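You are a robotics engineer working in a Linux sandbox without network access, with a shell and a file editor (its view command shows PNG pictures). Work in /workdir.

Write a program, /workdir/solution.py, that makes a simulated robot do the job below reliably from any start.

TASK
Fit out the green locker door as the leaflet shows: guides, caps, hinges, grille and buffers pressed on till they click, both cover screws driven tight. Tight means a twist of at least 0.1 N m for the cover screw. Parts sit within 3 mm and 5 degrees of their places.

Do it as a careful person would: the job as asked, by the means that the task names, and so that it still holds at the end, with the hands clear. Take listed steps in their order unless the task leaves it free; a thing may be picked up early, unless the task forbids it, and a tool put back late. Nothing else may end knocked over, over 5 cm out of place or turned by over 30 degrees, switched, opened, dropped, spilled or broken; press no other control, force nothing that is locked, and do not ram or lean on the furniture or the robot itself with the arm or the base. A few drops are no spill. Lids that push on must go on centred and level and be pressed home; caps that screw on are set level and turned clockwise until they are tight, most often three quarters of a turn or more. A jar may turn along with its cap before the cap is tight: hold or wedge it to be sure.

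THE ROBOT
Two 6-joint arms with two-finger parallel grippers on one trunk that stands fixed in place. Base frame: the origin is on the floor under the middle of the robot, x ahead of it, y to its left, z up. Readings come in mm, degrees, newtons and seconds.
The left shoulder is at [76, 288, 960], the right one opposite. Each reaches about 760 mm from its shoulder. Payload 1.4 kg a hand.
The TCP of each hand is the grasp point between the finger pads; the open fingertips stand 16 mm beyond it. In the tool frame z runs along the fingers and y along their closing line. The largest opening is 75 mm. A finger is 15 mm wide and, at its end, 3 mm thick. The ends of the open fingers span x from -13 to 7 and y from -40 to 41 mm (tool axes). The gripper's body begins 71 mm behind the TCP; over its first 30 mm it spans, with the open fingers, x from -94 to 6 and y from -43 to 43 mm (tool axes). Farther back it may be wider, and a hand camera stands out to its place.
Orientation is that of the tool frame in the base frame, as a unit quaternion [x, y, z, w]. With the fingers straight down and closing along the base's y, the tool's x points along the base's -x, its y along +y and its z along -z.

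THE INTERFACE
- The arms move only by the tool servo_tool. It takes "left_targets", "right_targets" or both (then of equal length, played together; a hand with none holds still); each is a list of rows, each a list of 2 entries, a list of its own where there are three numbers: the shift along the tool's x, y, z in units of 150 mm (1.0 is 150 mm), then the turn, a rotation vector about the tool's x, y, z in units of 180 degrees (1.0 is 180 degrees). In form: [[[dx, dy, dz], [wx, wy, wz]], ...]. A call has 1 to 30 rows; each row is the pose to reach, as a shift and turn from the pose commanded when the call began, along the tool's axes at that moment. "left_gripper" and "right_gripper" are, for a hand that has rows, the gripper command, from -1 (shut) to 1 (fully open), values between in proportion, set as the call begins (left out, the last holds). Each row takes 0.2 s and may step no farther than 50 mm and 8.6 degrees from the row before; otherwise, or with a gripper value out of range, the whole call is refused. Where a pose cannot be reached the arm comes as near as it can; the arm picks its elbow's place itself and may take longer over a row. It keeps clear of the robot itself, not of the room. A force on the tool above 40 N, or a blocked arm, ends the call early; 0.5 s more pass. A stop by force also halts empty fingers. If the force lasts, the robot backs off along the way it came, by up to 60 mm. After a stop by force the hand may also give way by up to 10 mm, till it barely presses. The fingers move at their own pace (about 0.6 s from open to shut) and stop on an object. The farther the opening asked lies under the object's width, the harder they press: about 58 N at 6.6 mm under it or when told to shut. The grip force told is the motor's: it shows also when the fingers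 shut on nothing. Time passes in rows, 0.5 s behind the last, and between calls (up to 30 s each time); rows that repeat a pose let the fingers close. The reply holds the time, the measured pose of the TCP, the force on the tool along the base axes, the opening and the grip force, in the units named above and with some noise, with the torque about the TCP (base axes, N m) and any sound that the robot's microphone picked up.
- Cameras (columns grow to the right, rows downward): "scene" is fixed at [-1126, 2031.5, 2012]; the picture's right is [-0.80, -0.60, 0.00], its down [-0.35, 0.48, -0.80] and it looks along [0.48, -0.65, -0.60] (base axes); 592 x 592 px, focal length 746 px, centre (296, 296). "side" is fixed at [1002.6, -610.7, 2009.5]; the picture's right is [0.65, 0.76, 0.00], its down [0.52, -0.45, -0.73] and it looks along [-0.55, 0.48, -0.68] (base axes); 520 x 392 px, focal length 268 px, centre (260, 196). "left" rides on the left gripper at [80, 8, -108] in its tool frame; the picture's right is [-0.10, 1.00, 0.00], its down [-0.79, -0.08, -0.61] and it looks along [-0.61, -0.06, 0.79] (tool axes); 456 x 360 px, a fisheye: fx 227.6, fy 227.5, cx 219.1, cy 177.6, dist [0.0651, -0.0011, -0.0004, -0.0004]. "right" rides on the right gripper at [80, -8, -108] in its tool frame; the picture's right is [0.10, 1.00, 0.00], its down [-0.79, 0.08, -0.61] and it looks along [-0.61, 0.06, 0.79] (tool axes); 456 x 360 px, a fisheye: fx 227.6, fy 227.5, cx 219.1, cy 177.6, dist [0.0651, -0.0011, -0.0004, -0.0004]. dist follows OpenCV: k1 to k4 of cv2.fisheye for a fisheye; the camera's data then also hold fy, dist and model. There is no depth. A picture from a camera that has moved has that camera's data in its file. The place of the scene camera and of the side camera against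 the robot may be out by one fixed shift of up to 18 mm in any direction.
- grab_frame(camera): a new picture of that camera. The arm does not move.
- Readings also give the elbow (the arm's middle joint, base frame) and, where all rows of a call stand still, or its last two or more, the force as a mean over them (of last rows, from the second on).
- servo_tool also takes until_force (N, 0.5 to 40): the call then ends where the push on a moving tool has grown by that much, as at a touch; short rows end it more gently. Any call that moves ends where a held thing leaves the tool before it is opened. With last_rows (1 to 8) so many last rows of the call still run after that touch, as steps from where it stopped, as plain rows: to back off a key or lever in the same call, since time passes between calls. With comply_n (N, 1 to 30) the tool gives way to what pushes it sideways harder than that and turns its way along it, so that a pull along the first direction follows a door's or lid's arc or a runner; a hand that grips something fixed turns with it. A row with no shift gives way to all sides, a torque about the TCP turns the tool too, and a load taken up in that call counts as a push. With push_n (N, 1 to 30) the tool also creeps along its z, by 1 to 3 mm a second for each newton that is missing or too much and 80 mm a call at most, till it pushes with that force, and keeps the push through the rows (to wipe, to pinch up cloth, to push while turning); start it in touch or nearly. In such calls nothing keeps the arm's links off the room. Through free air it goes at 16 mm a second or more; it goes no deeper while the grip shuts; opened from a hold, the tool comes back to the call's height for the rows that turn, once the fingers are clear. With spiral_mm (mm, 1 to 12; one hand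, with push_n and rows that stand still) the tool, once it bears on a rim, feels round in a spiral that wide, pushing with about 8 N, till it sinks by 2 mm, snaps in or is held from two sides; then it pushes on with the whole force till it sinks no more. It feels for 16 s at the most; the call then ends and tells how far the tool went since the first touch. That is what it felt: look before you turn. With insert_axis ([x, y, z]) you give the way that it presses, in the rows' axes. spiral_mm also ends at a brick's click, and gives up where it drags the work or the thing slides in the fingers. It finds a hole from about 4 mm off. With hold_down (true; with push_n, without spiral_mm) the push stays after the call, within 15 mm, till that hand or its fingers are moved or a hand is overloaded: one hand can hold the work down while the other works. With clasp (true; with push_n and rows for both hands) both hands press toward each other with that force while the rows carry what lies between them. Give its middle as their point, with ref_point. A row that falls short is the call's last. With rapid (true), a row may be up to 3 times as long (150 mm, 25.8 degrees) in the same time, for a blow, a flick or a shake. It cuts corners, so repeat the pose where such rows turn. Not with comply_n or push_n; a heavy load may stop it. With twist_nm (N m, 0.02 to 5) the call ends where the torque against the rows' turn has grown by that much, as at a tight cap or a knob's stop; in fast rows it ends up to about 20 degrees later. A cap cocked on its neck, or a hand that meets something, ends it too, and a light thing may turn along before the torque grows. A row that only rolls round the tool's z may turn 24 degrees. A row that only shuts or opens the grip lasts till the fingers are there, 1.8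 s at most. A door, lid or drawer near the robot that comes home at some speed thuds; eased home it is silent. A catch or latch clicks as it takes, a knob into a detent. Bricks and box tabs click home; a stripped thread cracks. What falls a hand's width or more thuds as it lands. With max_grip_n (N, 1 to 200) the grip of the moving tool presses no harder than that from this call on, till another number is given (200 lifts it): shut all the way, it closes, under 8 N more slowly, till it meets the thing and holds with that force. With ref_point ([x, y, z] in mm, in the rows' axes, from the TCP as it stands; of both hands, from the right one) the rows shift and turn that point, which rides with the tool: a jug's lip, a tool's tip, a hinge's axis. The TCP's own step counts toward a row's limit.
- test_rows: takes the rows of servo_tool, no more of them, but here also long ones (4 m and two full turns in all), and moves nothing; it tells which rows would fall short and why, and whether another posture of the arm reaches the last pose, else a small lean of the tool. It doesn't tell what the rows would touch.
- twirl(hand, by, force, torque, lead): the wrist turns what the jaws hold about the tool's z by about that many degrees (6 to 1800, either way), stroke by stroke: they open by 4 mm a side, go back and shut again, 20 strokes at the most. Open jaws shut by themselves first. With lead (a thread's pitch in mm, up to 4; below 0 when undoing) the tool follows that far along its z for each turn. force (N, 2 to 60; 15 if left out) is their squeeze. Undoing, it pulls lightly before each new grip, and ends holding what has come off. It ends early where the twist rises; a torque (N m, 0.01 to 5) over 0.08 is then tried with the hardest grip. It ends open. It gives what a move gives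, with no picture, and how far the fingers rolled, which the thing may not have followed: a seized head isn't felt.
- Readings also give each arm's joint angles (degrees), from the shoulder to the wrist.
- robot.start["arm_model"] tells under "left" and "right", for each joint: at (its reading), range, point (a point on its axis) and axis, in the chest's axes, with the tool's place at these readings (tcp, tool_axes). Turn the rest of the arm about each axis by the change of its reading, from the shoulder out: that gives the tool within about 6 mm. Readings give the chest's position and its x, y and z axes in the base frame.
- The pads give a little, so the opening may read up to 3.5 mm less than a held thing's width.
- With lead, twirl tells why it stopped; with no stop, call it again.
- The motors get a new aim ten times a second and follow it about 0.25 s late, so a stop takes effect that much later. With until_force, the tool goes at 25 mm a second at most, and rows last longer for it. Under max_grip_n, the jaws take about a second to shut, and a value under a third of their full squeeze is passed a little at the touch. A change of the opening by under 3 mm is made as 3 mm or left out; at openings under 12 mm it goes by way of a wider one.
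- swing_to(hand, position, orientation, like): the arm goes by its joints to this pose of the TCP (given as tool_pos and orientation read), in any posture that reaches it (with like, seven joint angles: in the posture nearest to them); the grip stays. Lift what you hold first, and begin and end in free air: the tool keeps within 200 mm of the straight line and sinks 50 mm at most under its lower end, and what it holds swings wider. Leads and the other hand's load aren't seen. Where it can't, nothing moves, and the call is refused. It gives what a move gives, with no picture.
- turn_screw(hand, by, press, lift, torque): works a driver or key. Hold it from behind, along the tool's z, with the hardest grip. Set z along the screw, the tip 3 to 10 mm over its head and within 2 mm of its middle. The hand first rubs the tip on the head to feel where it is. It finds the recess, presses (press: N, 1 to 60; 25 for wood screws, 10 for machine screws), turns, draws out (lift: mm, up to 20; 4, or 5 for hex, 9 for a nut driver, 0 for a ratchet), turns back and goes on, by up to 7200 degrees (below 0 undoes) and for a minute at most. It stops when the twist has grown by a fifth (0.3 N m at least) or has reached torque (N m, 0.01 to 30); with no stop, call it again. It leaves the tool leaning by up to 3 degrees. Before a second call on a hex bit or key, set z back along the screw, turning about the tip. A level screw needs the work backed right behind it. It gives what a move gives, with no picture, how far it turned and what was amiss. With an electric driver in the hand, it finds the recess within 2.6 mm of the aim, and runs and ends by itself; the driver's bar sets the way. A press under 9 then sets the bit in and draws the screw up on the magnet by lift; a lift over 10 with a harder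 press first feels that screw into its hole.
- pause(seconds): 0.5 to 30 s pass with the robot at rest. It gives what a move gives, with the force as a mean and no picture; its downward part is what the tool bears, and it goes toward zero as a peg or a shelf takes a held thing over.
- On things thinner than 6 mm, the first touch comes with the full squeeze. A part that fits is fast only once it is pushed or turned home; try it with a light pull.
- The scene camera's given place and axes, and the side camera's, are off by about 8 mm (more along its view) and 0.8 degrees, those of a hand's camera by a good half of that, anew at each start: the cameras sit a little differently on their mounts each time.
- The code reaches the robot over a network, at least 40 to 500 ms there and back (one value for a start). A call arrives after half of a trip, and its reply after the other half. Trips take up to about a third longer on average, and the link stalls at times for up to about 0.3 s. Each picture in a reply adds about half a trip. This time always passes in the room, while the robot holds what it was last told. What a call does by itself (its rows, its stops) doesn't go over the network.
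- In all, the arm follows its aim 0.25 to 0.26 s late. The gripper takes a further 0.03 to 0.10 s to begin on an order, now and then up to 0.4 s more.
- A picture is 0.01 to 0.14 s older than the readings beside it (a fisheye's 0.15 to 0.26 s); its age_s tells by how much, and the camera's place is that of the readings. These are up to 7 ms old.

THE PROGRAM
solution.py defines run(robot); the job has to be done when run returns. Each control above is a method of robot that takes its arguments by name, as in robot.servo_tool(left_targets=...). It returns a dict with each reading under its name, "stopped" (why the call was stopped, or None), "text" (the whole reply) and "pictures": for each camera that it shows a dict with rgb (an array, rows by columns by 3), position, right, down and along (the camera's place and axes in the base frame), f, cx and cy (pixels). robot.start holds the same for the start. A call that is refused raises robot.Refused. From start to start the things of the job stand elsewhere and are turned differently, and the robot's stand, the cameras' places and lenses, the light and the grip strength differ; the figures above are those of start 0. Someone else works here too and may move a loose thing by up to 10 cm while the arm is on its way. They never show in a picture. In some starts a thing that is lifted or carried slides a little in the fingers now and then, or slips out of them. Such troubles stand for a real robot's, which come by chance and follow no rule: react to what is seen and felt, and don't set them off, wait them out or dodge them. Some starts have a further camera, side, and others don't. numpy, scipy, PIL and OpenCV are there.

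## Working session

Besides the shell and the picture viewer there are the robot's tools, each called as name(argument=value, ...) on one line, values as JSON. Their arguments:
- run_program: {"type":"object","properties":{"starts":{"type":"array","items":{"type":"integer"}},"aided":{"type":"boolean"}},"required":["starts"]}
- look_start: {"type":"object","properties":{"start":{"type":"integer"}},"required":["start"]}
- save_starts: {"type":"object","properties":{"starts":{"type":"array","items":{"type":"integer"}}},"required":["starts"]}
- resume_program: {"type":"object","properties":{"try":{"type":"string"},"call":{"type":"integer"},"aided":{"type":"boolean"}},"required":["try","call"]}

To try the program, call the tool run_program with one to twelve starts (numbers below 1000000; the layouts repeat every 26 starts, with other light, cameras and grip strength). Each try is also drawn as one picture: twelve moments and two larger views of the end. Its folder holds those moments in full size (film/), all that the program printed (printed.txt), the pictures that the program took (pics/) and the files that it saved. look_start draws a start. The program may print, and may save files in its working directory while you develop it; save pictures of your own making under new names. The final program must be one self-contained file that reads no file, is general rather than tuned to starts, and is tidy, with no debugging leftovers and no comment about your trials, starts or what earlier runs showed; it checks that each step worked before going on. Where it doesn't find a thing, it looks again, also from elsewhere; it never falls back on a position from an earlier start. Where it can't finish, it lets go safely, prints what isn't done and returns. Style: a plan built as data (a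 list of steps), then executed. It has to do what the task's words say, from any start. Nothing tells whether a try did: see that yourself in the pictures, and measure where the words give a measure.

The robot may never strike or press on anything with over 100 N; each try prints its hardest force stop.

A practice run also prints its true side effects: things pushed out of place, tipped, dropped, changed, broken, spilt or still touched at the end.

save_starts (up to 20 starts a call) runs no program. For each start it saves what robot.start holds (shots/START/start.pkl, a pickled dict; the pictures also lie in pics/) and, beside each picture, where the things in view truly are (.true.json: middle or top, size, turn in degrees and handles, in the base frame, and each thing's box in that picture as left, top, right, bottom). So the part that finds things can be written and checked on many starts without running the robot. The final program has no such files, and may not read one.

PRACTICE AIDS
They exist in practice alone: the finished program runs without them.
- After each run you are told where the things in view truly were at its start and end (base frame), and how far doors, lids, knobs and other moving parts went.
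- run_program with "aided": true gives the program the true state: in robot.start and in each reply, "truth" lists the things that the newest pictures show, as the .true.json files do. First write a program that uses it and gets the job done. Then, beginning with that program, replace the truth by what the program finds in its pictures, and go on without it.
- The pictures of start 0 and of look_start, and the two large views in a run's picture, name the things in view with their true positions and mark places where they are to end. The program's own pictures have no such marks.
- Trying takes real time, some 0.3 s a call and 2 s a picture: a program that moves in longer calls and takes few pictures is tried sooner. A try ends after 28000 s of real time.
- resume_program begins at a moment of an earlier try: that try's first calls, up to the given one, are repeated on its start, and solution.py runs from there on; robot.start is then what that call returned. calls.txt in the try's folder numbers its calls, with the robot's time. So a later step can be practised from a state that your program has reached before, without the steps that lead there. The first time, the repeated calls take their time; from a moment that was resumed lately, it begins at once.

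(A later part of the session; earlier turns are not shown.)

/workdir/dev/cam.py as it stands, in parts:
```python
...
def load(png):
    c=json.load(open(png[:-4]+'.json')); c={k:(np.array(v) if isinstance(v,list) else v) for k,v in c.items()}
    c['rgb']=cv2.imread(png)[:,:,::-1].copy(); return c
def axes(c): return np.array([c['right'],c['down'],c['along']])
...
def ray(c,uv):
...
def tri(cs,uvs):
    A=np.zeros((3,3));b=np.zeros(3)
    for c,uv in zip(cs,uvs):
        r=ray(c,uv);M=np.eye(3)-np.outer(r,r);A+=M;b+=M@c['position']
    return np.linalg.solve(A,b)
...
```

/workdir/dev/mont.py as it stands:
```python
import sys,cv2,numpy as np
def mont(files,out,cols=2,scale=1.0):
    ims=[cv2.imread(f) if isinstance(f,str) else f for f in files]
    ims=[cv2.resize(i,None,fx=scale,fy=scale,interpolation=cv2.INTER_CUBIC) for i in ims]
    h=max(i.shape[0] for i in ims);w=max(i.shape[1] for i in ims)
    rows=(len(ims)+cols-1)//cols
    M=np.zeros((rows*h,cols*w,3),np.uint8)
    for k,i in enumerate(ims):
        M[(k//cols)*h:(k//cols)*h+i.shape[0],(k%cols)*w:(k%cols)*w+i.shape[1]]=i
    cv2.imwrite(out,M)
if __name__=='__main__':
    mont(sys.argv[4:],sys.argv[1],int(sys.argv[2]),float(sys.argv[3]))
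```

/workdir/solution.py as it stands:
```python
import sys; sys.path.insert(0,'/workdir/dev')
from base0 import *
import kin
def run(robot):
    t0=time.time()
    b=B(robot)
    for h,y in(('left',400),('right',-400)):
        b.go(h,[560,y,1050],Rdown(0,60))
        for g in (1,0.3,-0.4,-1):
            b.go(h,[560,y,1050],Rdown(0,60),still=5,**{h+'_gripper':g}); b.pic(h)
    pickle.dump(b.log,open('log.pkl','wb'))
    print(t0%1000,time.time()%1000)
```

View /workdir/v/a.png

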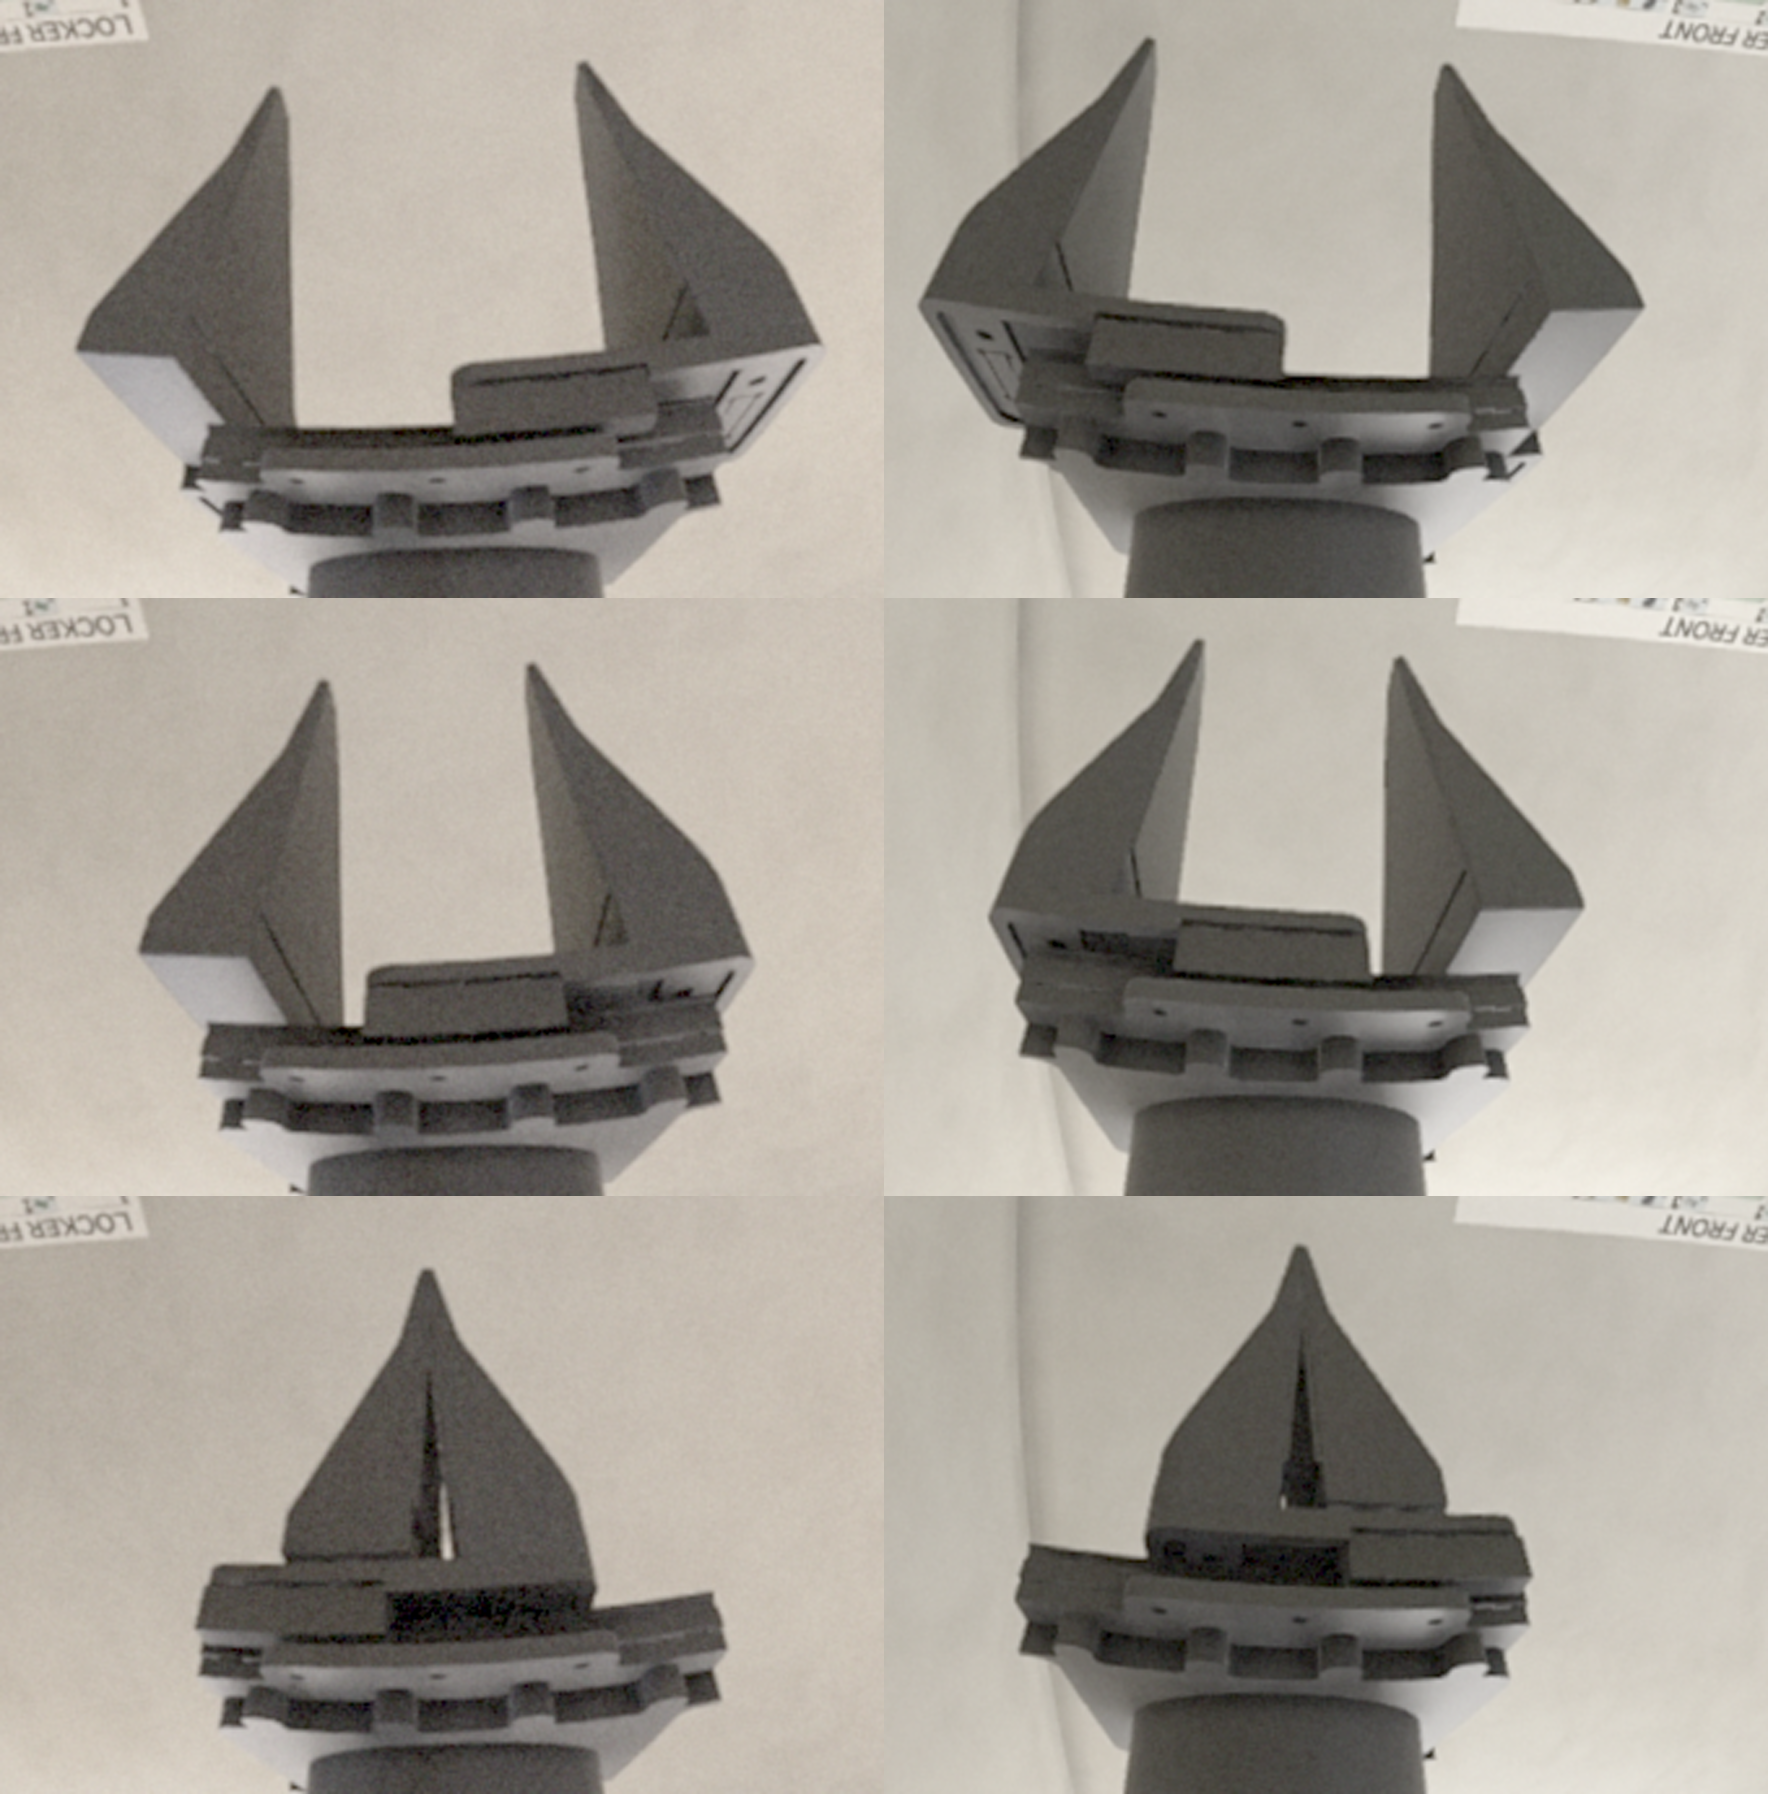

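```bash
cd /workdir; python3 - <<'E'
import sys; sys.path.insert(0,'dev')
from cam import *
from scipy.spatial.transform import Rotation as Rot
np.set_printoptions(precision=2,suppress=True,linewidth=150)
acc={'left':[],'right':[]}
for s in range(26):
    d=pickle.load(open(f'shots/{s}/start.pkl','rb'))
    for h in acc:
        c=d['pictures'][h];R=Rot.from_quat(d[h+'_orientation']).as_matrix()
        acc[h].append(np.r_[R.T@(c['position']-d[h+'_tool_pos']),(axes(c)@R).ravel()*100])
for h in acc: print(h,np.mean(acc[h],0),np.std(acc[h],0))
m=np.mean(acc['left'],0);c0=dict(c);c0.update(position=m[:3],right=m[3:6]/100,down=m[6:9]/100,along=m[9:]/100)
uv=lambda x,y:[(x%884+.5)/2.6-.5+60,(y%598+.5)/2.6-.5+130]
def T(sg,pts,gaps=(75,49,0)):
    cs=[dict(c0,position=c0['position']-[0,sg*g/2,0]) for g in gaps[:len(pts)]]
    return tri(cs,[uv(*p) for p in pts])
print('A tip',T(-1,[(275,87),(324,681),(424,1269)]),'back',T(-1,[(288,115),(335,710)]),'kink',T(-1,[(231,157),(283,750),(401,1340)]),'sh',T(-1,[(91,316),(148,917),(288,1513)]),'base',T(-1,[(77,349),(139,952)]),T(-1,[(174,356),(247,955)]))
print('B tip',T(1,[(584,62),(532,663),(430,1269)]),'back',T(1,[(575,92),(526,692)]),'kink',T(1,[(634,125),(577,727),(458,1335)]),'sh',T(1,[(780,263),(715,873),(577,1497)]),'base',T(1,[(824,345),(754,958),(596,1590)]),'carr',T(1,[(452,372),(366,975)]))
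def ony(p,y):
    r=ray(c0,uv(*p));return c0['position']+r*(y-c0['position'][1])/r[1]
print([ony(p,-37.5) for p in((288,115),(290,250),(295,428),(174,356))]);print([ony(p,37.5) for p in((575,92),(590,220),(606,348),(709,336))])
E
```

```text
left [  79.83    7.79 -107.84   -9.75   99.52    0.02  -78.69   -7.7   -61.23  -60.93   -5.99   79.07] [0.52 0.34 0.18 0.1  0.01 0.09 0.08 0.09 0.1  0.1  0.1  0.07]
right [  79.73   -7.75 -107.82    9.71   99.53    0.01  -78.69    7.68  -61.23  -60.94    5.94   79.06] [0.56 0.47 0.15 0.1  0.01 0.12 0.09 0.11 0.11 0.11 0.11 0.09]
A tip [ 1.8   2.37 13.27] back [-11.62   1.83  19.22] kink [  2.04  -2.86 -13.15] sh [  1.9  -20.41 -54.9 ] base [ -1.1  -22.51 -60.23] [ -0.59  -2.42 -60.73]
B tip [ 2.64  4.03 12.08] back [-10.69   3.94  18.68] kink [  2.14   9.34 -12.96] sh [ -1.13  26.45 -51.45] base [  1.05  25.82 -69.55] carr [ -1.24 -32.02 -63.99]
[array([-15.28, -37.5 ,  24.51]), array([-38.31, -37.5 ,  -5.53]), array([-64.78, -37.5 , -44.77]), array([  3.46, -37.5 , -63.16])]
[array([-0.09, 37.5 ,  3.53]), array([-18.85,  37.5 , -19.59]), array([-32.57,  37.5 , -44.4 ]), array([ 16.92,  37.5 , -72.6 ])]
```

```bash
cd /workdir; mkdir -p src; cat > src/10_geometry.py <<'E'
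import functools
import itertools
from dataclasses import dataclass, field

import cv2
import numpy as np
from scipy.sparse.csgraph import connected_components
from scipy.spatial import ConvexHull

HANDS = ("left", "right")
SIDE = {"left": 1, "right": -1}
X, Y, Z = np.eye(3)


# ---------------------------------------------------------------- geometry

def unit(v):
    v = np.asarray(v, float)
    return v / (np.linalg.norm(v, axis=-1, keepdims=True) + 1e-12)


def rot(vector):
    """Rotation matrix of a rotation vector in degrees."""
    return cv2.Rodrigues(np.radians(np.asarray(vector, float)))[0]


def rotvec(matrix):
    """Rotation vector in degrees of a rotation matrix or pose."""
    m = np.asarray(matrix)[:3, :3]
    skew = np.array([m[2, 1] - m[1, 2], m[0, 2] - m[2, 0], m[1, 0] - m[0, 1]]) / 2
    sine, cosine = np.linalg.norm(skew), (np.trace(m) - 1) / 2
    if cosine > -0.99:
        return unit(skew) * np.degrees(np.arctan2(sine, cosine))
    axis = np.linalg.eigh(m + m.T)[1][:, 2]
    return axis * (1 if axis @ skew >= 0 else -1) * np.degrees(np.arctan2(sine, cosine))


def frame(place=(0, 0, 0), turn=(0, 0, 0)):
    """Pose from a position and a rotation (a vector in degrees, or a matrix)."""
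    pose = np.eye(4)
    pose[:3, :3] = turn if np.ndim(turn) == 2 else rot(turn)
    pose[:3, 3] = place
    return pose


def inverse(pose):
    return frame(-pose[:3, :3].T @ pose[:3, 3], pose[:3, :3].T)


def carry(pose, points):
    return np.asarray(points, float) @ pose[:3, :3].T + pose[:3, 3]


def shifted(pose, shift):
    return frame(pose[:3, 3] + shift, pose[:3, :3])


def nudged(pose, step, about=None):
    """The pose shifted by step[:3] and turned by step[3:] about a point, in the outer axes."""
    about = pose[:3, 3] if about is None else about
    turn = rot(step[3:6])
    return frame(turn @ (pose[:3, 3] - about) + about + step[:3], turn @ pose[:3, :3])


def offset(pose, origin):
    """The step that nudges origin into pose."""
    return np.r_[pose[:3, 3] - origin[:3, 3], rotvec(pose[:3, :3] @ origin[:3, :3].T)]


def angle_between(a, b):
    return np.degrees(np.arccos(np.clip(unit(a) @ unit(b), -1, 1)))


def turn_onto(a, b):
    """The smallest rotation that takes direction a to direction b."""
    axis = np.cross(a, b)
    if np.linalg.norm(axis) < 1e-9:
        axis = np.cross(a, X if abs(unit(a)[0]) < 0.9 else Y)
    return rot(unit(axis) * angle_between(a, b))


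def least_squares(residuals, prior, start=None, knee=2.0, rounds=6):
    """Robust Gauss-Newton fit with a zero-mean prior of these spreads. Gives the solution and its information."""
    prior = np.asarray(prior, float)
    x = np.zeros(len(prior)) if start is None else np.array(start, float)
    steps = np.eye(len(x)) * 0.02
    for turn in range(rounds):
        r = residuals(x)
        if turn % 3 == 0:
            slopes = np.stack([(residuals(x + step) - r) / 0.02 for step in steps], 1)
        weight = 1 / (1 + (r / (knee * max(1, 3 - turn))) ** 2)
        information = slopes.T @ (slopes * weight[:, None]) + np.diag(prior ** -2)
        x -= np.linalg.solve(information, slopes.T @ (weight * r) + x / prior ** 2)
    return x, information


# ---------------------------------------------------------------- solid models

class Solid:
    """A convex solid of one paint, less some convex holes."""

    def __init__(self, points, paint=None, holes=()):
        points = np.asarray(points, float)
        hull = ConvexHull(points)
        self.corners = points[hull.vertices]
        _, first, face = np.unique(np.round(hull.equations, 3) + 0.0, axis=0, return_index=True, return_inverse=True)
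        self.normals, self.reach = hull.equations[first, :3], -hull.equations[first, 3]
        self.paint, self.holes = paint, list(holes)
        face = face.ravel()
        self.edges = np.array([points[np.delete(hull.simplices[i], k)]
                               for i, beside in enumerate(hull.neighbors) for k, j in enumerate(beside)
                               if i < j and face[i] != face[j]])

    def edge_points(self, spacing):
        points = [self.corners]
        for a, b in self.edges:
            count = int(np.linalg.norm(b - a) // spacing)
            points.append(np.linspace(a, b, count + 2)[1:-1])
        return np.concatenate(points)

    def distance(self, points):
        """Signed distance of the points from the solid; an underestimate off its edges."""
        return (points @ self.normals.T - self.reach).max(-1)


def box(xs, ys, zs, paint=None, holes=(), bevel=0.0):
    """A box between these bounds; its upright edges may be rounded."""
    xs, ys = sorted(xs), sorted(ys)
    plan = [(xs[i] + (1 - 2 * i) * bevel * a, ys[j] + (1 - 2 * j) * bevel * b)
            for i in (0, 1) for j in (0, 1) for a, b in ((0, 1), (0.134, 0.5), (0.5, 0.134), (1, 0))]
    return Solid([(x, y, z) for x, y in set(plan) for z in zs], paint, holes)


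def peg(centre, profile, paint=None, holes=(), axis=2, sides=16):
    """A turned solid through the (radius, height) pairs of its profile."""
    angles = (np.arange(sides) + 0.5) * 2 * np.pi / sides
    grow = 2 / (1 + np.cos(np.pi / sides))
    points = np.array([(centre[0] + grow * r * np.cos(a), centre[1] + grow * r * np.sin(a), h)
                       for r, h in profile for a in angles])
    return Solid(np.roll(points, axis + 1, 1), paint, holes)


def rod(centre, radius, heights, paint=None, holes=(), axis=2, sides=16):
    return peg(centre, [(radius, h) for h in heights], paint, holes, axis, sides)


def span(half):
    return -half, half


class Model:
    """A rigid body of solids, with numbered faces for drawing."""

    def __init__(self, *solids):
        self.solids = solids
        faces, self.paints, self.groups, self.normals, self.labels = {}, [], [], [], {}
        for solid in solids:
            for piece in [solid] + solid.holes:
                sign, paint = 1 if piece is solid else -1, piece.paint or solid.paint
                smooth = connected_components(piece.normals @ piece.normals.T > np.cos(np.radians(33)))[1]
                base, labels = len(self.paints), []
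                for normal, reach, patch in zip(sign * piece.normals, sign * piece.reach, smooth):
                    key = (paint, *np.round(normal, 2) + 0.0, round(reach, 1))
                    if key not in faces:
                        faces[key] = len(self.paints)
                        self.paints.append(paint)
                        self.groups.append((base, patch))
                        self.normals.append(normal)
                    labels.append(faces[key])
                self.labels[id(solid), id(piece)] = np.array(labels)
        self.groups = np.unique(self.groups, axis=0, return_inverse=True)[1].ravel()
        self.normals = np.array(self.normals)
        outlines = [solid.edge_points(30) for solid in solids]
        self.outline = np.concatenate(outlines)
        self.starts = np.cumsum([0] + [len(points) for points in outlines[:-1]])
        self.corners = np.concatenate([solid.corners for solid in solids])
        self.low, self.high = self.corners.min(0), self.corners.max(0)
        self.middle, self.radius = (self.low + self.high) / 2, np.linalg.norm(self.high - self.low) / 2

    def distance(self, points):
        return np.min([solid.distance(points) for solid in self.solids], 0)

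    @functools.cached_property
    def skin(self):
        """Points along the edges, at most a few millimetres apart."""
        points = np.concatenate([solid.edge_points(4) for solid in self.solids])
        return points[np.unique(np.round(points / 2), axis=0, return_index=True)[1]]
E
cat > src/30_vision.py <<'E'


# ---------------------------------------------------------------- pictures

TILE, RIM, SLOTS = 8, 2, 12


class Lens:
    """A fisheye lens, with tables of its rays."""

    def __init__(self, picture):
        self.focal = np.array([picture["f"], picture["fy"]])
        self.centre = np.array([picture["cx"], picture["cy"]])
        self.bend = np.array(picture["dist"])
        self.size = np.array(picture["rgb"].shape[1::-1])
        self.tables = {}

    def stretch(self, angle):
        square = angle * angle
        return 1 + square * (self.bend[0] + square * (self.bend[1] + square * (self.bend[2] + square * self.bend[3])))

    def project(self, points):
        side = np.hypot(points[..., 0], points[..., 1]) + 1e-9
        angle = np.minimum(np.arctan2(side, points[..., 2]), 1.75)
        return self.centre + self.focal * points[..., :2] * (angle * self.stretch(angle) / side)[..., None]

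    def rays(self, pixels):
        plane = (pixels - self.centre) / self.focal
        radius = angle = np.hypot(plane[..., 0], plane[..., 1]) + 1e-9
        for _ in range(8):
            angle = radius / self.stretch(angle)
        return np.concatenate([plane * (np.sin(angle) / radius)[..., None], np.cos(angle)[..., None]], -1)

    def table(self, scale, fine):
        """Rays of fine x fine samples in each pixel of the picture shrunk by scale, with a rim around it."""
        if (scale, fine) not in self.tables:
            cols, rows = np.meshgrid(*[np.arange((n // scale + 2 * RIM) * fine) for n in self.size])
            stagger = (np.stack([rows % 2, 1 - cols % 2], -1) - 0.5) * 0.5 * (fine > 1)
            pixels = ((np.stack([cols, rows], -1) + 0.5 + stagger) / fine - RIM) * scale - 0.5
            self.tables[scale, fine] = np.moveaxis(self.rays(pixels), -1, 0).astype(np.float32).copy()
        return self.tables[scale, fine]


@functools.lru_cache
def blur_matrices(fine, blur):
    """Weights that take a tile's samples, and the borders between them, to its pixels."""
    places = (np.arange((TILE + 2 * RIM) * fine) + 0.5) / fine - RIM - 0.5
    weights = [np.exp(-0.5 * ((np.arange(TILE)[:, None] - at) / blur) ** 2) for at in (places, places[:-1] + 0.5 / fine)]
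    return [(w / w.sum(1, keepdims=True)).astype(np.float32) for w in weights]


@dataclass
class Marks:
    """Edges of a body found in a picture: each point shows at this distance along its direction."""
    points: np.ndarray
    directions: np.ndarray
    distances: np.ndarray
    spreads: np.ndarray

    def errors(self, lens, body_in_camera):
        pixels = lens.project(carry(body_in_camera, self.points))
        return ((pixels * self.directions).sum(1) - self.distances) / self.spreads


NO_MARKS = Marks(np.zeros((0, 3)), np.zeros((0, 2)), np.zeros(0), np.zeros(0))


class Drawing:
    """Bodies, as (model, pose in the camera's frame), ray-cast into a window of a picture."""

    def __init__(self, lens, bodies, window=None, scale=1, fine=1):
        self.lens, self.bodies, self.scale, self.fine = lens, bodies, scale, fine
        size = lens.size // scale
        low, high = (np.zeros(2), size) if window is None else np.asarray(window) / scale
        low, high = np.clip(low, 0, size - TILE), np.clip(high, TILE, size)
        self.tiles = np.clip(np.ceil((high - low) / TILE), 1, size // TILE).astype(int)
        self.low = np.clip((low + high - self.tiles * TILE) // 2, 0, size - self.tiles * TILE).astype(int)
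        (u0, v0), (u1, v1) = self.low * fine, (self.low + self.tiles * TILE + 2 * RIM) * fine
        self.rays = lens.table(scale, fine)[:, v0:v1, u0:u1]
        self.nearness = np.full(self.rays.shape[1:], 1e-5, np.float32)
        self.label = np.zeros(self.rays.shape[1:], np.int32)
        owners, groups, self.paints = [[-1]], [[0]], ["void"]
        for index, (model, pose) in enumerate(bodies):
            first = len(self.paints)
            if self.cast(model, pose, first):
                owners.append(np.full(len(model.paints), index))
                groups.append(model.groups + first)
                self.paints += model.paints
        self.owner, self.group = np.concatenate(owners), np.concatenate(groups)

    def cast(self, model, pose, first):
        pixels = self.lens.project(carry(pose, model.outline))
        samples = ((pixels + 0.5) / self.scale + RIM - self.low) * self.fine
        limit = self.label.shape[::-1]
        lows = np.clip(np.minimum.reduceat(samples, model.starts) - 2 * self.fine, 0, limit).astype(int)
        highs = np.clip(np.maximum.reduceat(samples, model.starts) + 2 * self.fine + 1, 0, limit).astype(int)
        shown = np.flatnonzero((highs > lows).all(1))
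        eye = -pose[:3, :3].T @ pose[:3, 3]

        def crossing(piece, rays):
            """Inverse distances at which the rays enter and leave the piece's planes."""
            gaps = piece.reach - piece.normals @ eye
            slopes = (piece.normals @ pose[:3, :3].T / np.where(gaps == 0, 1e-6, gaps)[:, None]).astype(np.float32)
            return slopes[gaps < 0] @ rays, slopes[gaps >= 0] @ rays, gaps < 0

        for index in shown:
            solid = model.solids[index]
            area = np.s_[lows[index, 1]:highs[index, 1], lows[index, 0]:highs[index, 0]]
            rays = self.rays[(slice(None), *area)].reshape(3, -1)
            enter, leave, front = crossing(solid, rays)
            if not front.any():
                continue
            near, far = enter.min(0), np.maximum(leave.max(0), self.nearness[area].ravel())
            hit = np.flatnonzero(near > far)
            near, far = near[hit], far[hit]
            label = model.labels[id(solid), id(solid)][front][enter[:, hit].argmin(0)]
            bores = [(hole, *crossing(hole, rays[:, hit])) for hole in solid.holes]
            for hole, enter, leave, front in bores + bores[-2::-1]:
                out = leave.max(0)
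                inside = np.flatnonzero((near > out) & (near < enter.min(0, initial=np.inf)))
                near[inside] = out[inside]
                label[inside] = model.labels[id(solid), id(hole)][~front][leave[:, inside].argmax(0)]
            keep = near > far
            where = np.divmod(hit[keep], highs[index, 0] - lows[index, 0])
            self.nearness[area][where], self.label[area][where] = near[keep], label[keep] + first
        return len(shown) > 0

    def cut(self, array, chosen, shrink=(0, 0)):
        """The chosen tiles of an array of samples, with their rims."""
        side, step = (TILE + 2 * RIM) * self.fine, TILE * self.fine
        windows = np.lib.stride_tricks.sliding_window_view(array, (side - shrink[0], side - shrink[1]), (0, 1))
        return windows[chosen[0] * step, chosen[1] * step]

    def borders(self, members):
        """Where edges of these bodies run between neighbouring samples, across and down, and how near they are."""
        owner, group = self.owner[self.label], self.group[self.label]
        wanted = np.zeros(len(self.bodies) + 1, bool)
        wanted[list(members)] = True
        slack = 1 + 4 * self.scale / self.fine / self.lens.focal[0]
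        found = []
        for a, b in ((np.s_[:, :-1], np.s_[:, 1:]), (np.s_[:-1], np.s_[1:])):
            first, second = self.nearness[a], self.nearness[b]
            on_top = np.where(owner[a] > owner[b], first * slack > second, first > second * slack)
            mine = (group[a] != group[b]) & wanted[np.where(on_top, owner[a], owner[b])]
            found.append(mine * np.maximum(first, second))
        return found

    def paint(self, image, chosen, blur, loose=0.7):
        """Fit a colour to each face in each chosen tile. Gives what the edge finder and the scores need."""
        labels = self.cut(self.label, chosen)
        count = len(labels)
        present = np.flatnonzero(np.bincount(labels.ravel()))
        rank = np.zeros(present[-1] + 1, int)
        rank[present] = np.arange(len(present))
        keys = rank[labels] + len(present) * np.arange(count)[:, None, None]
        shares = np.bincount(keys.ravel(), minlength=count * len(present)).reshape(count, -1)
        slots = min(SLOTS, (shares > 0).sum(1).max())
        order = np.argsort(-shares, 1)
        slot = np.minimum(np.argsort(order, 1), slots - 1).ravel()[keys]
        faces = order[:, :slots]
        soften = blur_matrices(self.fine, blur)[0]
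        masks = (slot[:, None] == np.arange(slots)[:, None, None]).astype(np.float32)
        cover = (soften @ masks @ soften.T).reshape(count, slots, -1)
        windows = np.lib.stride_tricks.sliding_window_view(image, (TILE, TILE), (0, 1))
        seen = windows[self.low[1] + chosen[0] * TILE, self.low[0] + chosen[1] * TILE].reshape(count, 3, -1).swapaxes(1, 2)
        gram, sums = cover @ cover.swapaxes(1, 2), cover @ seen
        total = np.bincount((faces[:, :, None] * len(present) + faces[:, None]).ravel(), gram.ravel(), len(present) ** 2)
        total = total.reshape(len(present), -1) + 1e-3 * np.eye(len(present))
        for family, pull in ((self.group[present], 0.8), (np.array(self.paints)[present], 0.3)):
            same = family[:, None] == family
            total += pull * (np.eye(len(present)) - same / same.sum(1))
        pooled = np.zeros((len(present), 3))
        np.add.at(pooled, faces, sums)
        typical = np.linalg.solve(total, pooled)
        solver = np.linalg.inv(gram + loose * np.eye(slots)).astype(np.float32)
        colours = solver @ (sums + loose * typical[faces]).astype(np.float32)
        return slot, present[faces], cover, solver, colours, seen - cover.swapaxes(1, 2) @ colours

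    def marks(self, image, members, blur=0.85, most=400):
        """Where the edges of these bodies really lie, as points in the frame of the first of them."""
        across, down = self.borders(members)
        rim, step = RIM * self.fine, TILE * self.fine
        inner = np.s_[rim:rim + self.tiles[1] * step, rim:rim + self.tiles[0] * step]
        near = np.maximum(across[inner], down[inner])
        rows, cols = np.nonzero(near)
        tile = rows // step * self.tiles[0] + cols // step
        counts = np.bincount(tile, minlength=self.tiles.prod())
        picked = np.flatnonzero(counts >= 3 * self.fine)
        if not len(picked):
            return NO_MARKS
        picked = picked[np.argsort(-counts[picked] * (1 + picked * 0.618 % 1), kind="stable")[:most]]
        chosen = np.divmod(picked, self.tiles[0])
        spots = self.rays[:, rows + rim, cols + rim] / near[rows, cols]
        spots = np.stack([np.bincount(tile, axis, len(counts))[picked] for axis in spots], 1) / counts[picked, None]

        slot, _, cover, solver, colours, error = self.paint(image, chosen, blur)
        drawn = np.moveaxis(colours[np.arange(len(picked))[:, None, None], slot], -1, 1)
        soften, between = blur_matrices(self.fine, blur)
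        slopes = np.stack([soften @ (np.diff(drawn, axis=3) * (self.cut(across, chosen, (0, 1)) > 0)[:, None]) @ between.T,
                           between @ (np.diff(drawn, axis=2) * (self.cut(down, chosen, (1, 0)) > 0)[:, None]) @ soften.T], 1)
        slopes = -self.fine * slopes.reshape(len(picked), 6, -1)
        free = slopes - (slopes @ cover.swapaxes(1, 2)) @ solver @ cover
        slopes, free = slopes.reshape(len(picked), 2, -1), free.reshape(len(picked), 2, -1)
        error = error.swapaxes(1, 2).reshape(len(picked), -1)
        strength, directions = np.linalg.eigh((slopes @ free.swapaxes(1, 2)).astype(float))
        strength = np.maximum(strength, 1e-3)
        directions = directions.swapaxes(1, 2)
        shifts = (directions @ (slopes @ error[..., None]))[..., 0] / strength
        noise = np.maximum((error ** 2).sum(1) - (strength * shifts ** 2).sum(1), 0) / error.shape[1] + 3
        spreads = np.sqrt(8 * noise[:, None] / np.maximum(strength - 0.08 * strength[:, 1:], 1e-3) + 0.15 ** 2)
        tiles, ways = np.nonzero(spreads < 1.0)
        directions, spots = directions[tiles, ways], spots[tiles]
        distances = (self.lens.project(spots) * directions).sum(1) + self.scale * np.clip(1.2 * shifts[tiles, ways], -2.5, 2.5)
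        return Marks(carry(inverse(self.bodies[members[0]][1]), spots), directions, distances, self.scale * spreads[tiles, ways])
E
cat > dev/build.py <<'E'
import glob,sys,re
def build(final=False):
    text=''.join(open(f).read() for f in sorted(glob.glob('/workdir/src/[0-9]*.py')))
    if final: text=''.join(l for l in text.splitlines(True) if '#DBG' not in l)
    return text
if __name__=='__main__':
    open('/workdir/dev/lib.py','w').write(build())
    if 'dbg' in sys.argv: open('/workdir/solution.py','w').write(build())
    if 'final' in sys.argv: open('/workdir/solution.py','w').write(build(True))
E
```

```text
(no output)
```

```bash
cd /workdir; python3 dev/build.py; cat > dev/shape.py <<'E'
from lib import *
import json,os
class P(dict):
    __getattr__=dict.__getitem__
def stud(c,r,top,ch,base=1): return peg(c,[(r,base),(r,top-ch*1.6),(r-ch,top)],'green',sides=12)
def collar(xs,ys,w,h,t): return box(xs,ys,(1,h),'green',[box((xs[0]+w,xs[1]-w),(ys[0]+w,ys[1]-w),(t,h+5))])
D={}
def door(p):
    S=[box(span(p.hx),span(p.hy),(0,p.t),'green')]
    for s in(1,-1):
        S.append(box((s*p.hx,s*(p.hx-p.w)),span(p.hy),(0,p.h),'green'))
        c=p.lx-s*p.gx
        S.append(box(span(p.hx),(s*p.hy,s*(p.hy-p.w)),(0,p.h),'green',[box((c-p.nw,c+p.nw),(s*160,s*180),(p.nz,30))]))
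        S.append(rod((p.lx,s*p.py),p.pr,(1,p.ph),'green'))
        S.append(rod((p.lx,s*p.py),p.pr2,(p.ph,p.ph2),'steel',[rod((p.lx,s*p.py),p.pr3,(20,40),'black',sides=12)]))
        S.append(stud((p.lx+s*p.cx,s*p.cy),p.cr,p.ch,p.cham))
        S.append(stud((p.bx,s*p.by),p.br,p.bh,p.cham))
        S.append(stud((p.sx,s*p.sy),p.sr,p.sh,p.cham))
        for y in(p.hy1,p.hy2): S.append(stud((p.hhx,s*y),p.hr,p.hh,p.cham))
        S.append(collar((c-p.gw,c+p.gw),(s*p.gy-p.gl,s*p.gy+p.gl),p.gt,p.gh,p.t))
    S.append(collar((p.vx-p.vw,p.vx+p.vw),(p.vy-p.vl,p.vy+p.vl),p.vt,p.vh,p.t))
    S.append(box((p.vx-p.dw,p.vx+p.dw),(p.vy-p.dl,p.vy+p.dl),(1,p.t+.3),'black'))
    return Model(*S)
D['door']=(door,P(hx=110,hy=170,t=2,w=2,h=18,lx=-55,gx=15,nw=7,nz=14,py=68,pr=5,ph=32,pr2=4.5,ph2=34,pr3=2.6,cx=15,cy=40,cr=2.5,ch=14,cham=1,bx=-92.5,by=103,br=3,bh=13,sx=22.5,sy=142,sr=3,sh=16,hy1=92,hy2=124,hhx=78,hr=2.5,hh=10,gw=15.5,gy=135,gl=10.5,gt=2,gh=7,vx=78,vy=0,vw=19,vl=43,vt=2.5,vh=6,dw=12,dl=32))
def board(p):
    S=[box((p.x0,p.x1),(p.y0,p.y1),(-12,0),'wood')]
    for s in(1,-1):
        S.append(box((-p.a0,-p.a1),(s*p.b0,s*p.b1),(0,p.bh),'brown'))
        S.append(box((-p.c0,-p.c1),(s*p.b1,s*p.b2),(0,p.bh),'brown'))
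        S.append(box((p.e0,p.e1),(s*p.b1,s*p.b2),(0,p.bh),'brown'))
    for x in(p.r0,p.r1): S.append(box((x-p.rw,x+p.rw),(p.ry0,p.ry1),(0,p.rh),'brown'))
    for y in(p.hy0,p.hy1): S.append(rod((p.hx,y),p.hr,(0,p.hh),'brown',[rod((p.hx,y),p.hr2,(1,30),sides=12)]))
    S.append(box((p.fx-p.fw,p.fx+p.fw),(p.fy-p.fw,p.fy+p.fw),(0,p.fh),'brown',[rod((p.fx,p.fy),p.fr,(0.2,30))]))
    S.append(box((p.lx0,p.lx1),(p.ly0,p.ly1),(0,.3),'paper'))
    return Model(*S)
D['board']=(board,P(x0=-200,x1=142,y0=-428,y1=428,a0=119,a1=111,b0=145,b1=171,b2=179,bh=8,c0=119,c1=85,e0=85,e1=111,r0=-50,r1=60,rw=4,ry0=335,ry1=405,rh=12,hx=-150,hy0=-222,hy1=-266,hr=7,hr2=3,hh=14,fx=-65,fy=225,fw=15,fh=7,fr=8,lx0=-196,lx1=-183,ly0=326,ly1=424))
def case(p):
    H=[rod((s*p.cx,s*p.cy),p.cr,(-1,11),'black',sides=12) for s in(1,-1)]
    H+=[rod((0,p.fy),p.fr,(-1,11),'shade'),rod((0,p.by),p.br,(-1,11),'shade'),box(span(p.bw),(p.by,p.be),(-1,11),'shade'),box(span(p.px),(p.p0,p.p1),(p.pz,11))]
    return Model(box(span(p.hx),span(p.hy),(0,p.h),'steel',H,bevel=p.bev))
D['case']=(case,P(hx=25,hy=50,h=10,bev=3,cx=15,cy=40,cr=3,fy=0,fr=8,by=21.5,br=8,bw=4.5,be=40,px=19.5,p0=-34,p1=-18.5,pz=3))
def barrel(p):
    return Model(rod((0,0),p.r,(0,p.h),'brass'),box(span(p.w),(0,p.l),(0,p.h),'brass'),rod((0,0),p.r2,(20,p.h+.3),'steel'),box(span(p.kw),span(p.kl),(20,p.h+.5),'black'))
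D['barrel']=(barrel,P(r=7.5,h=25.6,w=4,l=18.5,r2=5.5,kw=.6,kl=4))
def follower(p):
    return Model(rod((0,0),p.r,(0,p.z0),'brass'),box(span(p.l),span(p.w),(p.z0,p.z1),'brass',bevel=p.bev),*[peg((s*p.px,0),[(p.pr,p.z1),(p.pr,p.pz-1.5),(p.pr-1,p.pz)],'brass',sides=12) for s in(1,-1)],box(span(p.sw),span(p.sw),(p.z1,p.h),'slate'))
D['follower']=(follower,P(r=7.5,z0=11,z1=15,l=21,w=6,bev=5,px=15,pr=2.5,pz=24,sw=4,h=28))
def bolt(p):
    return Model(box(span(p.l),span(p.w),(0,p.z),'slate'),box((p.a,p.b),span(p.w2),(p.z,p.h),'slate'))
D['bolt']=(bolt,P(l=19,w=7,z=12,a=2,b=14,w2=6,h=24))
def guide(p):
    return Model(box(span(p.l),span(p.w),(0,p.h),'white',[box(span(p.s),span(20),(p.z,40))]))
D['guide']=(guide,P(l=13,w=8,h=26,s=5.8,z=15))
def latch(p):
    return Model(rod((0,0),p.r,(0,p.h),'steel',[rod((0,0),p.r2,(-1,6),'shade',sides=12)]),Solid([(s*w,y,z) for s in(1,-1) for w,y in((p.w,4),(p.w,p.l-p.tl),(p.tw,p.l)) for z in(0,p.h)],'steel'))
D['rod']=(latch,P(r=7,r2=3,h=4,w=5,l=178,tl=6,tw=2))
def cover(p):
    return Model(box(span(p.w),span(p.l),(0,p.h),'green',[box(span(p.w-p.t),span(90),(-1,p.h-p.t2))]+[rod((0,s*p.y),p.r,(20,40),'shade',sides=12) for s in(1,-1)]))
D['cover']=(cover,P(w=28,l=76.5,h=33,t=2,t2=2,y=68,r=3.6))
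def screw(p):
    return Model(rod((0,0),p.r,(0,p.z),'steel',sides=12),peg((0,0),[(p.R,p.z),(p.R,p.h-p.c),(p.R-p.c,p.h)],'steel',[box(span(8),span(.6),(p.h-2,30),'black')]))
D['screw']=(screw,P(r=2.9,R=5.5,z=13,h=18,c=1))
def stiff(p):
    return Model(box(span(p.w),span(p.l),(0,p.t),'steel',[rod((0,s*p.y),p.r,(-1,5),'shade',sides=12) for s in(1,-1)]),box(span(p.w2),span(p.l2),(p.t,p.h),'steel',[box(span(p.w2-p.tt),span(200),(p.t+.3,p.h-p.tt),'shade')]))
D['stiffener']=(stiff,P(w=20,l=154,t=2,y=142,r=3.7,w2=12,l2=128,h=16,tt=1.5))
def hinge(p):
    return Model(box((p.x0,p.x1),span(p.l),(0,p.t),'steel',[rod((0,s*p.y),p.r,(-1,5),'shade',sides=12) for s in(1,-1)],bevel=2),box((p.u0,p.u1),span(p.l),(0,p.kz),'steel'),rod((p.kz,p.kx),p.kr,span(p.l),'steel',axis=1),rod((p.kz,p.kx),p.pr,span(p.pl),'slate',axis=1,sides=12))
D['hinge']=(hinge,P(x0=-10,x1=16,l=26,t=2,y=16,r=3,u0=13.5,u1=16,kz=19.5,kx=14.5,kr=6.5,pr=3,pl=29))
def grille(p):
    return Model(box(span(p.w),span(p.l),(0,p.h),'cream'),*[box((x*p.s-p.sw,x*p.s+p.sw),span(p.sl),(10,p.h+.2),'black') for x in(-1.5,-.5,.5,1.5)])
D['grille']=(grille,P(w=16,l=40,h=16,s=6,sw=1.2,sl=32))
def cap(paint):
    return lambda p:Model(peg((0,0),[(p.r,0),(p.r,p.h-p.cz),(p.r-p.c,p.h)],paint,[rod((0,0),p.r2,(-1,12),'black',sides=12)]))
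D['cap']=(cap('rubber'),P(r=8,h=19,c=2,cz=2.5,r2=3.4))
D['buffer']=(cap('red'),P(r=7,h=22,c=2,cz=3,r2=3.4))
def driver(p):
    return Model(peg((0,0),[(p.r-4,p.x0),(p.r,p.x0+5),(p.r,p.x1-6),(p.rn,p.x1)],'amber',axis=0),peg((0,0),[(p.rn,p.x1),(p.r2,p.x1+8),(p.r2,p.x2-5),(p.rn-1,p.x2)],'amber',axis=0),rod((0,0),p.sr,(p.x2,p.x3),'steel',axis=0,sides=12))
D['driver']=(driver,P(r=13,x0=-85,x1=-8,rn=8,r2=11,x2=15,sr=2.8,x3=85))
def finger(p,s,wide):
    k=[(p.x0,0,p.kz),(p.x0,p.kt,p.kz),(p.kb,0,p.kz),(p.kb,p.kt2,p.kz)]
    tip=[(p.x0,0,p.z0),(p.x0,p.t0,p.z0),(p.x1,0,p.z1),(p.x1,p.t0,p.z1)]
    b=[(p.x0,0,p.bz),(p.x0,p.bt,p.bz),(p.bb,0,p.bz),(p.bb,p.bt,p.bz)]
    z,t=(p.ez2,p.et2) if wide else (p.ez,p.et)
    e=[(p.x0,0,z),(p.x0,t,z),(p.eb,0,z),(p.eb,t,z)]
    f=lambda q:np.array(q)*[1,s,1]
    S=[Solid(f(tip+k),'hand'),Solid(f(k+b),'hand'),Solid(f(b+e),'hand')]
    if wide: S.append(box((p.cb,p.x0),(-s*p.cl,s*5),(p.ez2,p.cz),'hand'))
    return Model(*S)
D['finger']=(finger,P(x0=1.5,x1=-11,z0=13,z1=17,t0=1.2,kz=-13,kt=6,kt2=6,kb=-33,bz=-54,bt=23,bb=-58,ez=-62,et=24,ez2=-69,et2=23,eb=-60,cb=-20,cl=35,cz=-64))
def palm(p):
    return Model(box((p.x0,p.x1),span(p.w),(p.z0,p.z1),'hand'),box((p.x0,p.x2),span(p.w2),(p.z2,p.z0),'hand'),rod((-44,0),p.r,(-150,p.z2),'hand'))
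D['palm']=(palm,P(x0=-90,x1=0,w=43,z0=-83,z1=-73,x2=3,w2=42,z2=-98,r=29))
F='/workdir/dev/shape.json'
if os.path.exists(F):
    for k,v in json.load(open(F)).items(): D[k][1].update({a:b for a,b in v.items() if a in D[k][1]})
def store(k):
    d=json.load(open(F)) if os.path.exists(F) else {}
    d[k]={a:round(float(b),2) for a,b in D[k][1].items()}; json.dump(d,open(F,'w'))
def M(k,*a): return D[k][0](D[k][1],*a)
def handbodies(h,gap,fp=None,pp=None):
    fp=fp or D['finger'][1]
    return [(palm(pp or D['palm'][1]),np.eye(4))]+[(finger(fp,s,s==SIDE[h]),frame((0,s*gap/2,0))) for s in(1,-1)]
def mount(h):
    s=SIDE[h]
    R=np.array([[-.0973*s,.9952,0],[-.7869,-.077*s,-.6123],[-.6093,-.0596*s,.7907]]).T
    u,_,vt=np.linalg.svd(R); return frame((79.8,7.8*s,-107.85),u@vt)
def level(img,k): return img if k==1 else cv2.resize(img,None,fx=1/k,fy=1/k,interpolation=cv2.INTER_AREA)
def overlay(lens,rgb,bodies,window=None,zoom=4,members=None,flip=True,gamma=.8):
    d=Drawing(lens,bodies,window,1,zoom)
    a,b=d.borders(range(len(bodies)) if members is None else members)
    e=np.zeros(d.label.shape,bool);e[:,:-1]|=a>0;e[:-1]|=b>0
    r=RIM*zoom;e=e[r:-r,r:-r]
    (u,v),(w,h)=d.low,d.tiles*TILE
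    im=cv2.resize((255*(rgb[v:v+h,u:u+w]/255.)**gamma).astype(np.uint8),None,fx=zoom,fy=zoom,interpolation=cv2.INTER_CUBIC)
    im[e]=(.4*im[e]+.6*np.array([255,0,255])).astype(np.uint8)
    im=im[:,:,::-1]
    return (im[::-1,::-1] if flip else im).copy()
def window(lens,model,T,m=8):
    p=lens.project(carry(T,model.outline));return p.min(0)-m,p.max(0)+m
E
cat > dev/fit_hand.py <<'E'
import sys,pickle,time; sys.path.insert(0,'dev')
from shape import *
from mont import mont
np.set_printoptions(precision=2,suppress=True,linewidth=170)
V={}
for s in range(6):
    for r,p in pickle.load(open(f'runs/007_start{s}/log.pkl','rb')):
        h=list(p['pictures'])[0]; V.setdefault((s,h),[]).append((r[h+'_finger_gap'],p['pictures'][h]['rgb'].astype(np.float32)))
lens=Lens(p['pictures'][h])
X0={k:np.zeros(6) for k in V}
WIN=((50,120),(410,280))
def fitcam(k,levels):
    h=k[1]
    for sc in levels:
        ms=[]
        for gap,img in V[k][:3]:
            C=inverse(nudged(mount(h),X0[k]))
            B=[(m,C@T) for m,T in handbodies(h,gap)]
            ms.append(Drawing(lens,B,WIN,sc,2 if sc>1 else 1).marks(level(img,sc),[0,1,2]) if 0 else None)
            d=Drawing(lens,B,WIN,sc,2 if sc>1 else 1)
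            m=d.marks(level(img,sc),[1,2]); m.points=m.points+[0,gap/2,0]; ms[-1]=m
        f=lambda x:np.concatenate([m.errors(lens,inverse(nudged(mount(h),x))) for m in ms])/2
        X0[k],_=least_squares(f,[3,3,3,.3,.3,.3],X0[k])
    return np.median(np.abs(f(X0[k])))*2
t=time.time()
for k in V: print(k,fitcam(k,(4,4,2,2,1,1,1)),X0[k])
print(time.time()-t)
pickle.dump(X0,open('dev/hand0.pkl','wb'))
ims=[]
for k in ((3,'left'),(3,'right')):
    for gap,img in V[k][:2]:
        C=inverse(nudged(mount(k[1]),X0[k]));ims.append(overlay(lens,img,[(m,C@T) for m,T in handbodies(k[1],gap)],((50,130),(410,360)),2,flip=False,gamma=.5))
mont(ims,'v/a.png',2,1)
E
python3 dev/fit_hand.py
```

```text
(0, 'left') 2.4978125714582595 [-5.83 -3.19  3.45 -0.25 -0.36 -0.28]
(0, 'right') 2.2926308712344965 [-3.38 -5.2  -0.36  0.27  0.06  0.06]
(1, 'left') 2.369517046779758 [-1.13  1.74 -2.74  0.15 -0.52  0.09]
(1, 'right') 2.6939528191567828 [-8.75  0.78  1.76  0.07 -0.35 -0.33]
(2, 'left') 2.554907769716112 [-8.64  2.66  4.9  -0.01 -0.78 -0.24]
(2, 'right') 2.089290822607534 [ 2.53  1.31 -4.43  0.16  0.34 -0.08]
(3, 'left') 2.390749650518095 [-0.32 -2.63  1.2  -0.03 -0.69  0.24]
(3, 'right') 2.4325433144306317 [-3.09 -0.71 -6.47 -0.01 -0.5  -0.37]
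(4, 'left') 2.0695731979694836 [-2.59 -3.97 -1.26  0.18 -0.62  0.23]
(4, 'right') 2.4216046355517276 [-7.26  0.58 -1.31 -0.29 -0.46 -0.34]
(5, 'left') 2.3455804121973163 [-6.21  2.9   3.22 -0.27 -0.62 -0.3 ]
(5, 'right') 2.4315193393731795 [-11.28  -1.48   5.88  -0.44   0.26  -0.54]
4.132242202758789
```

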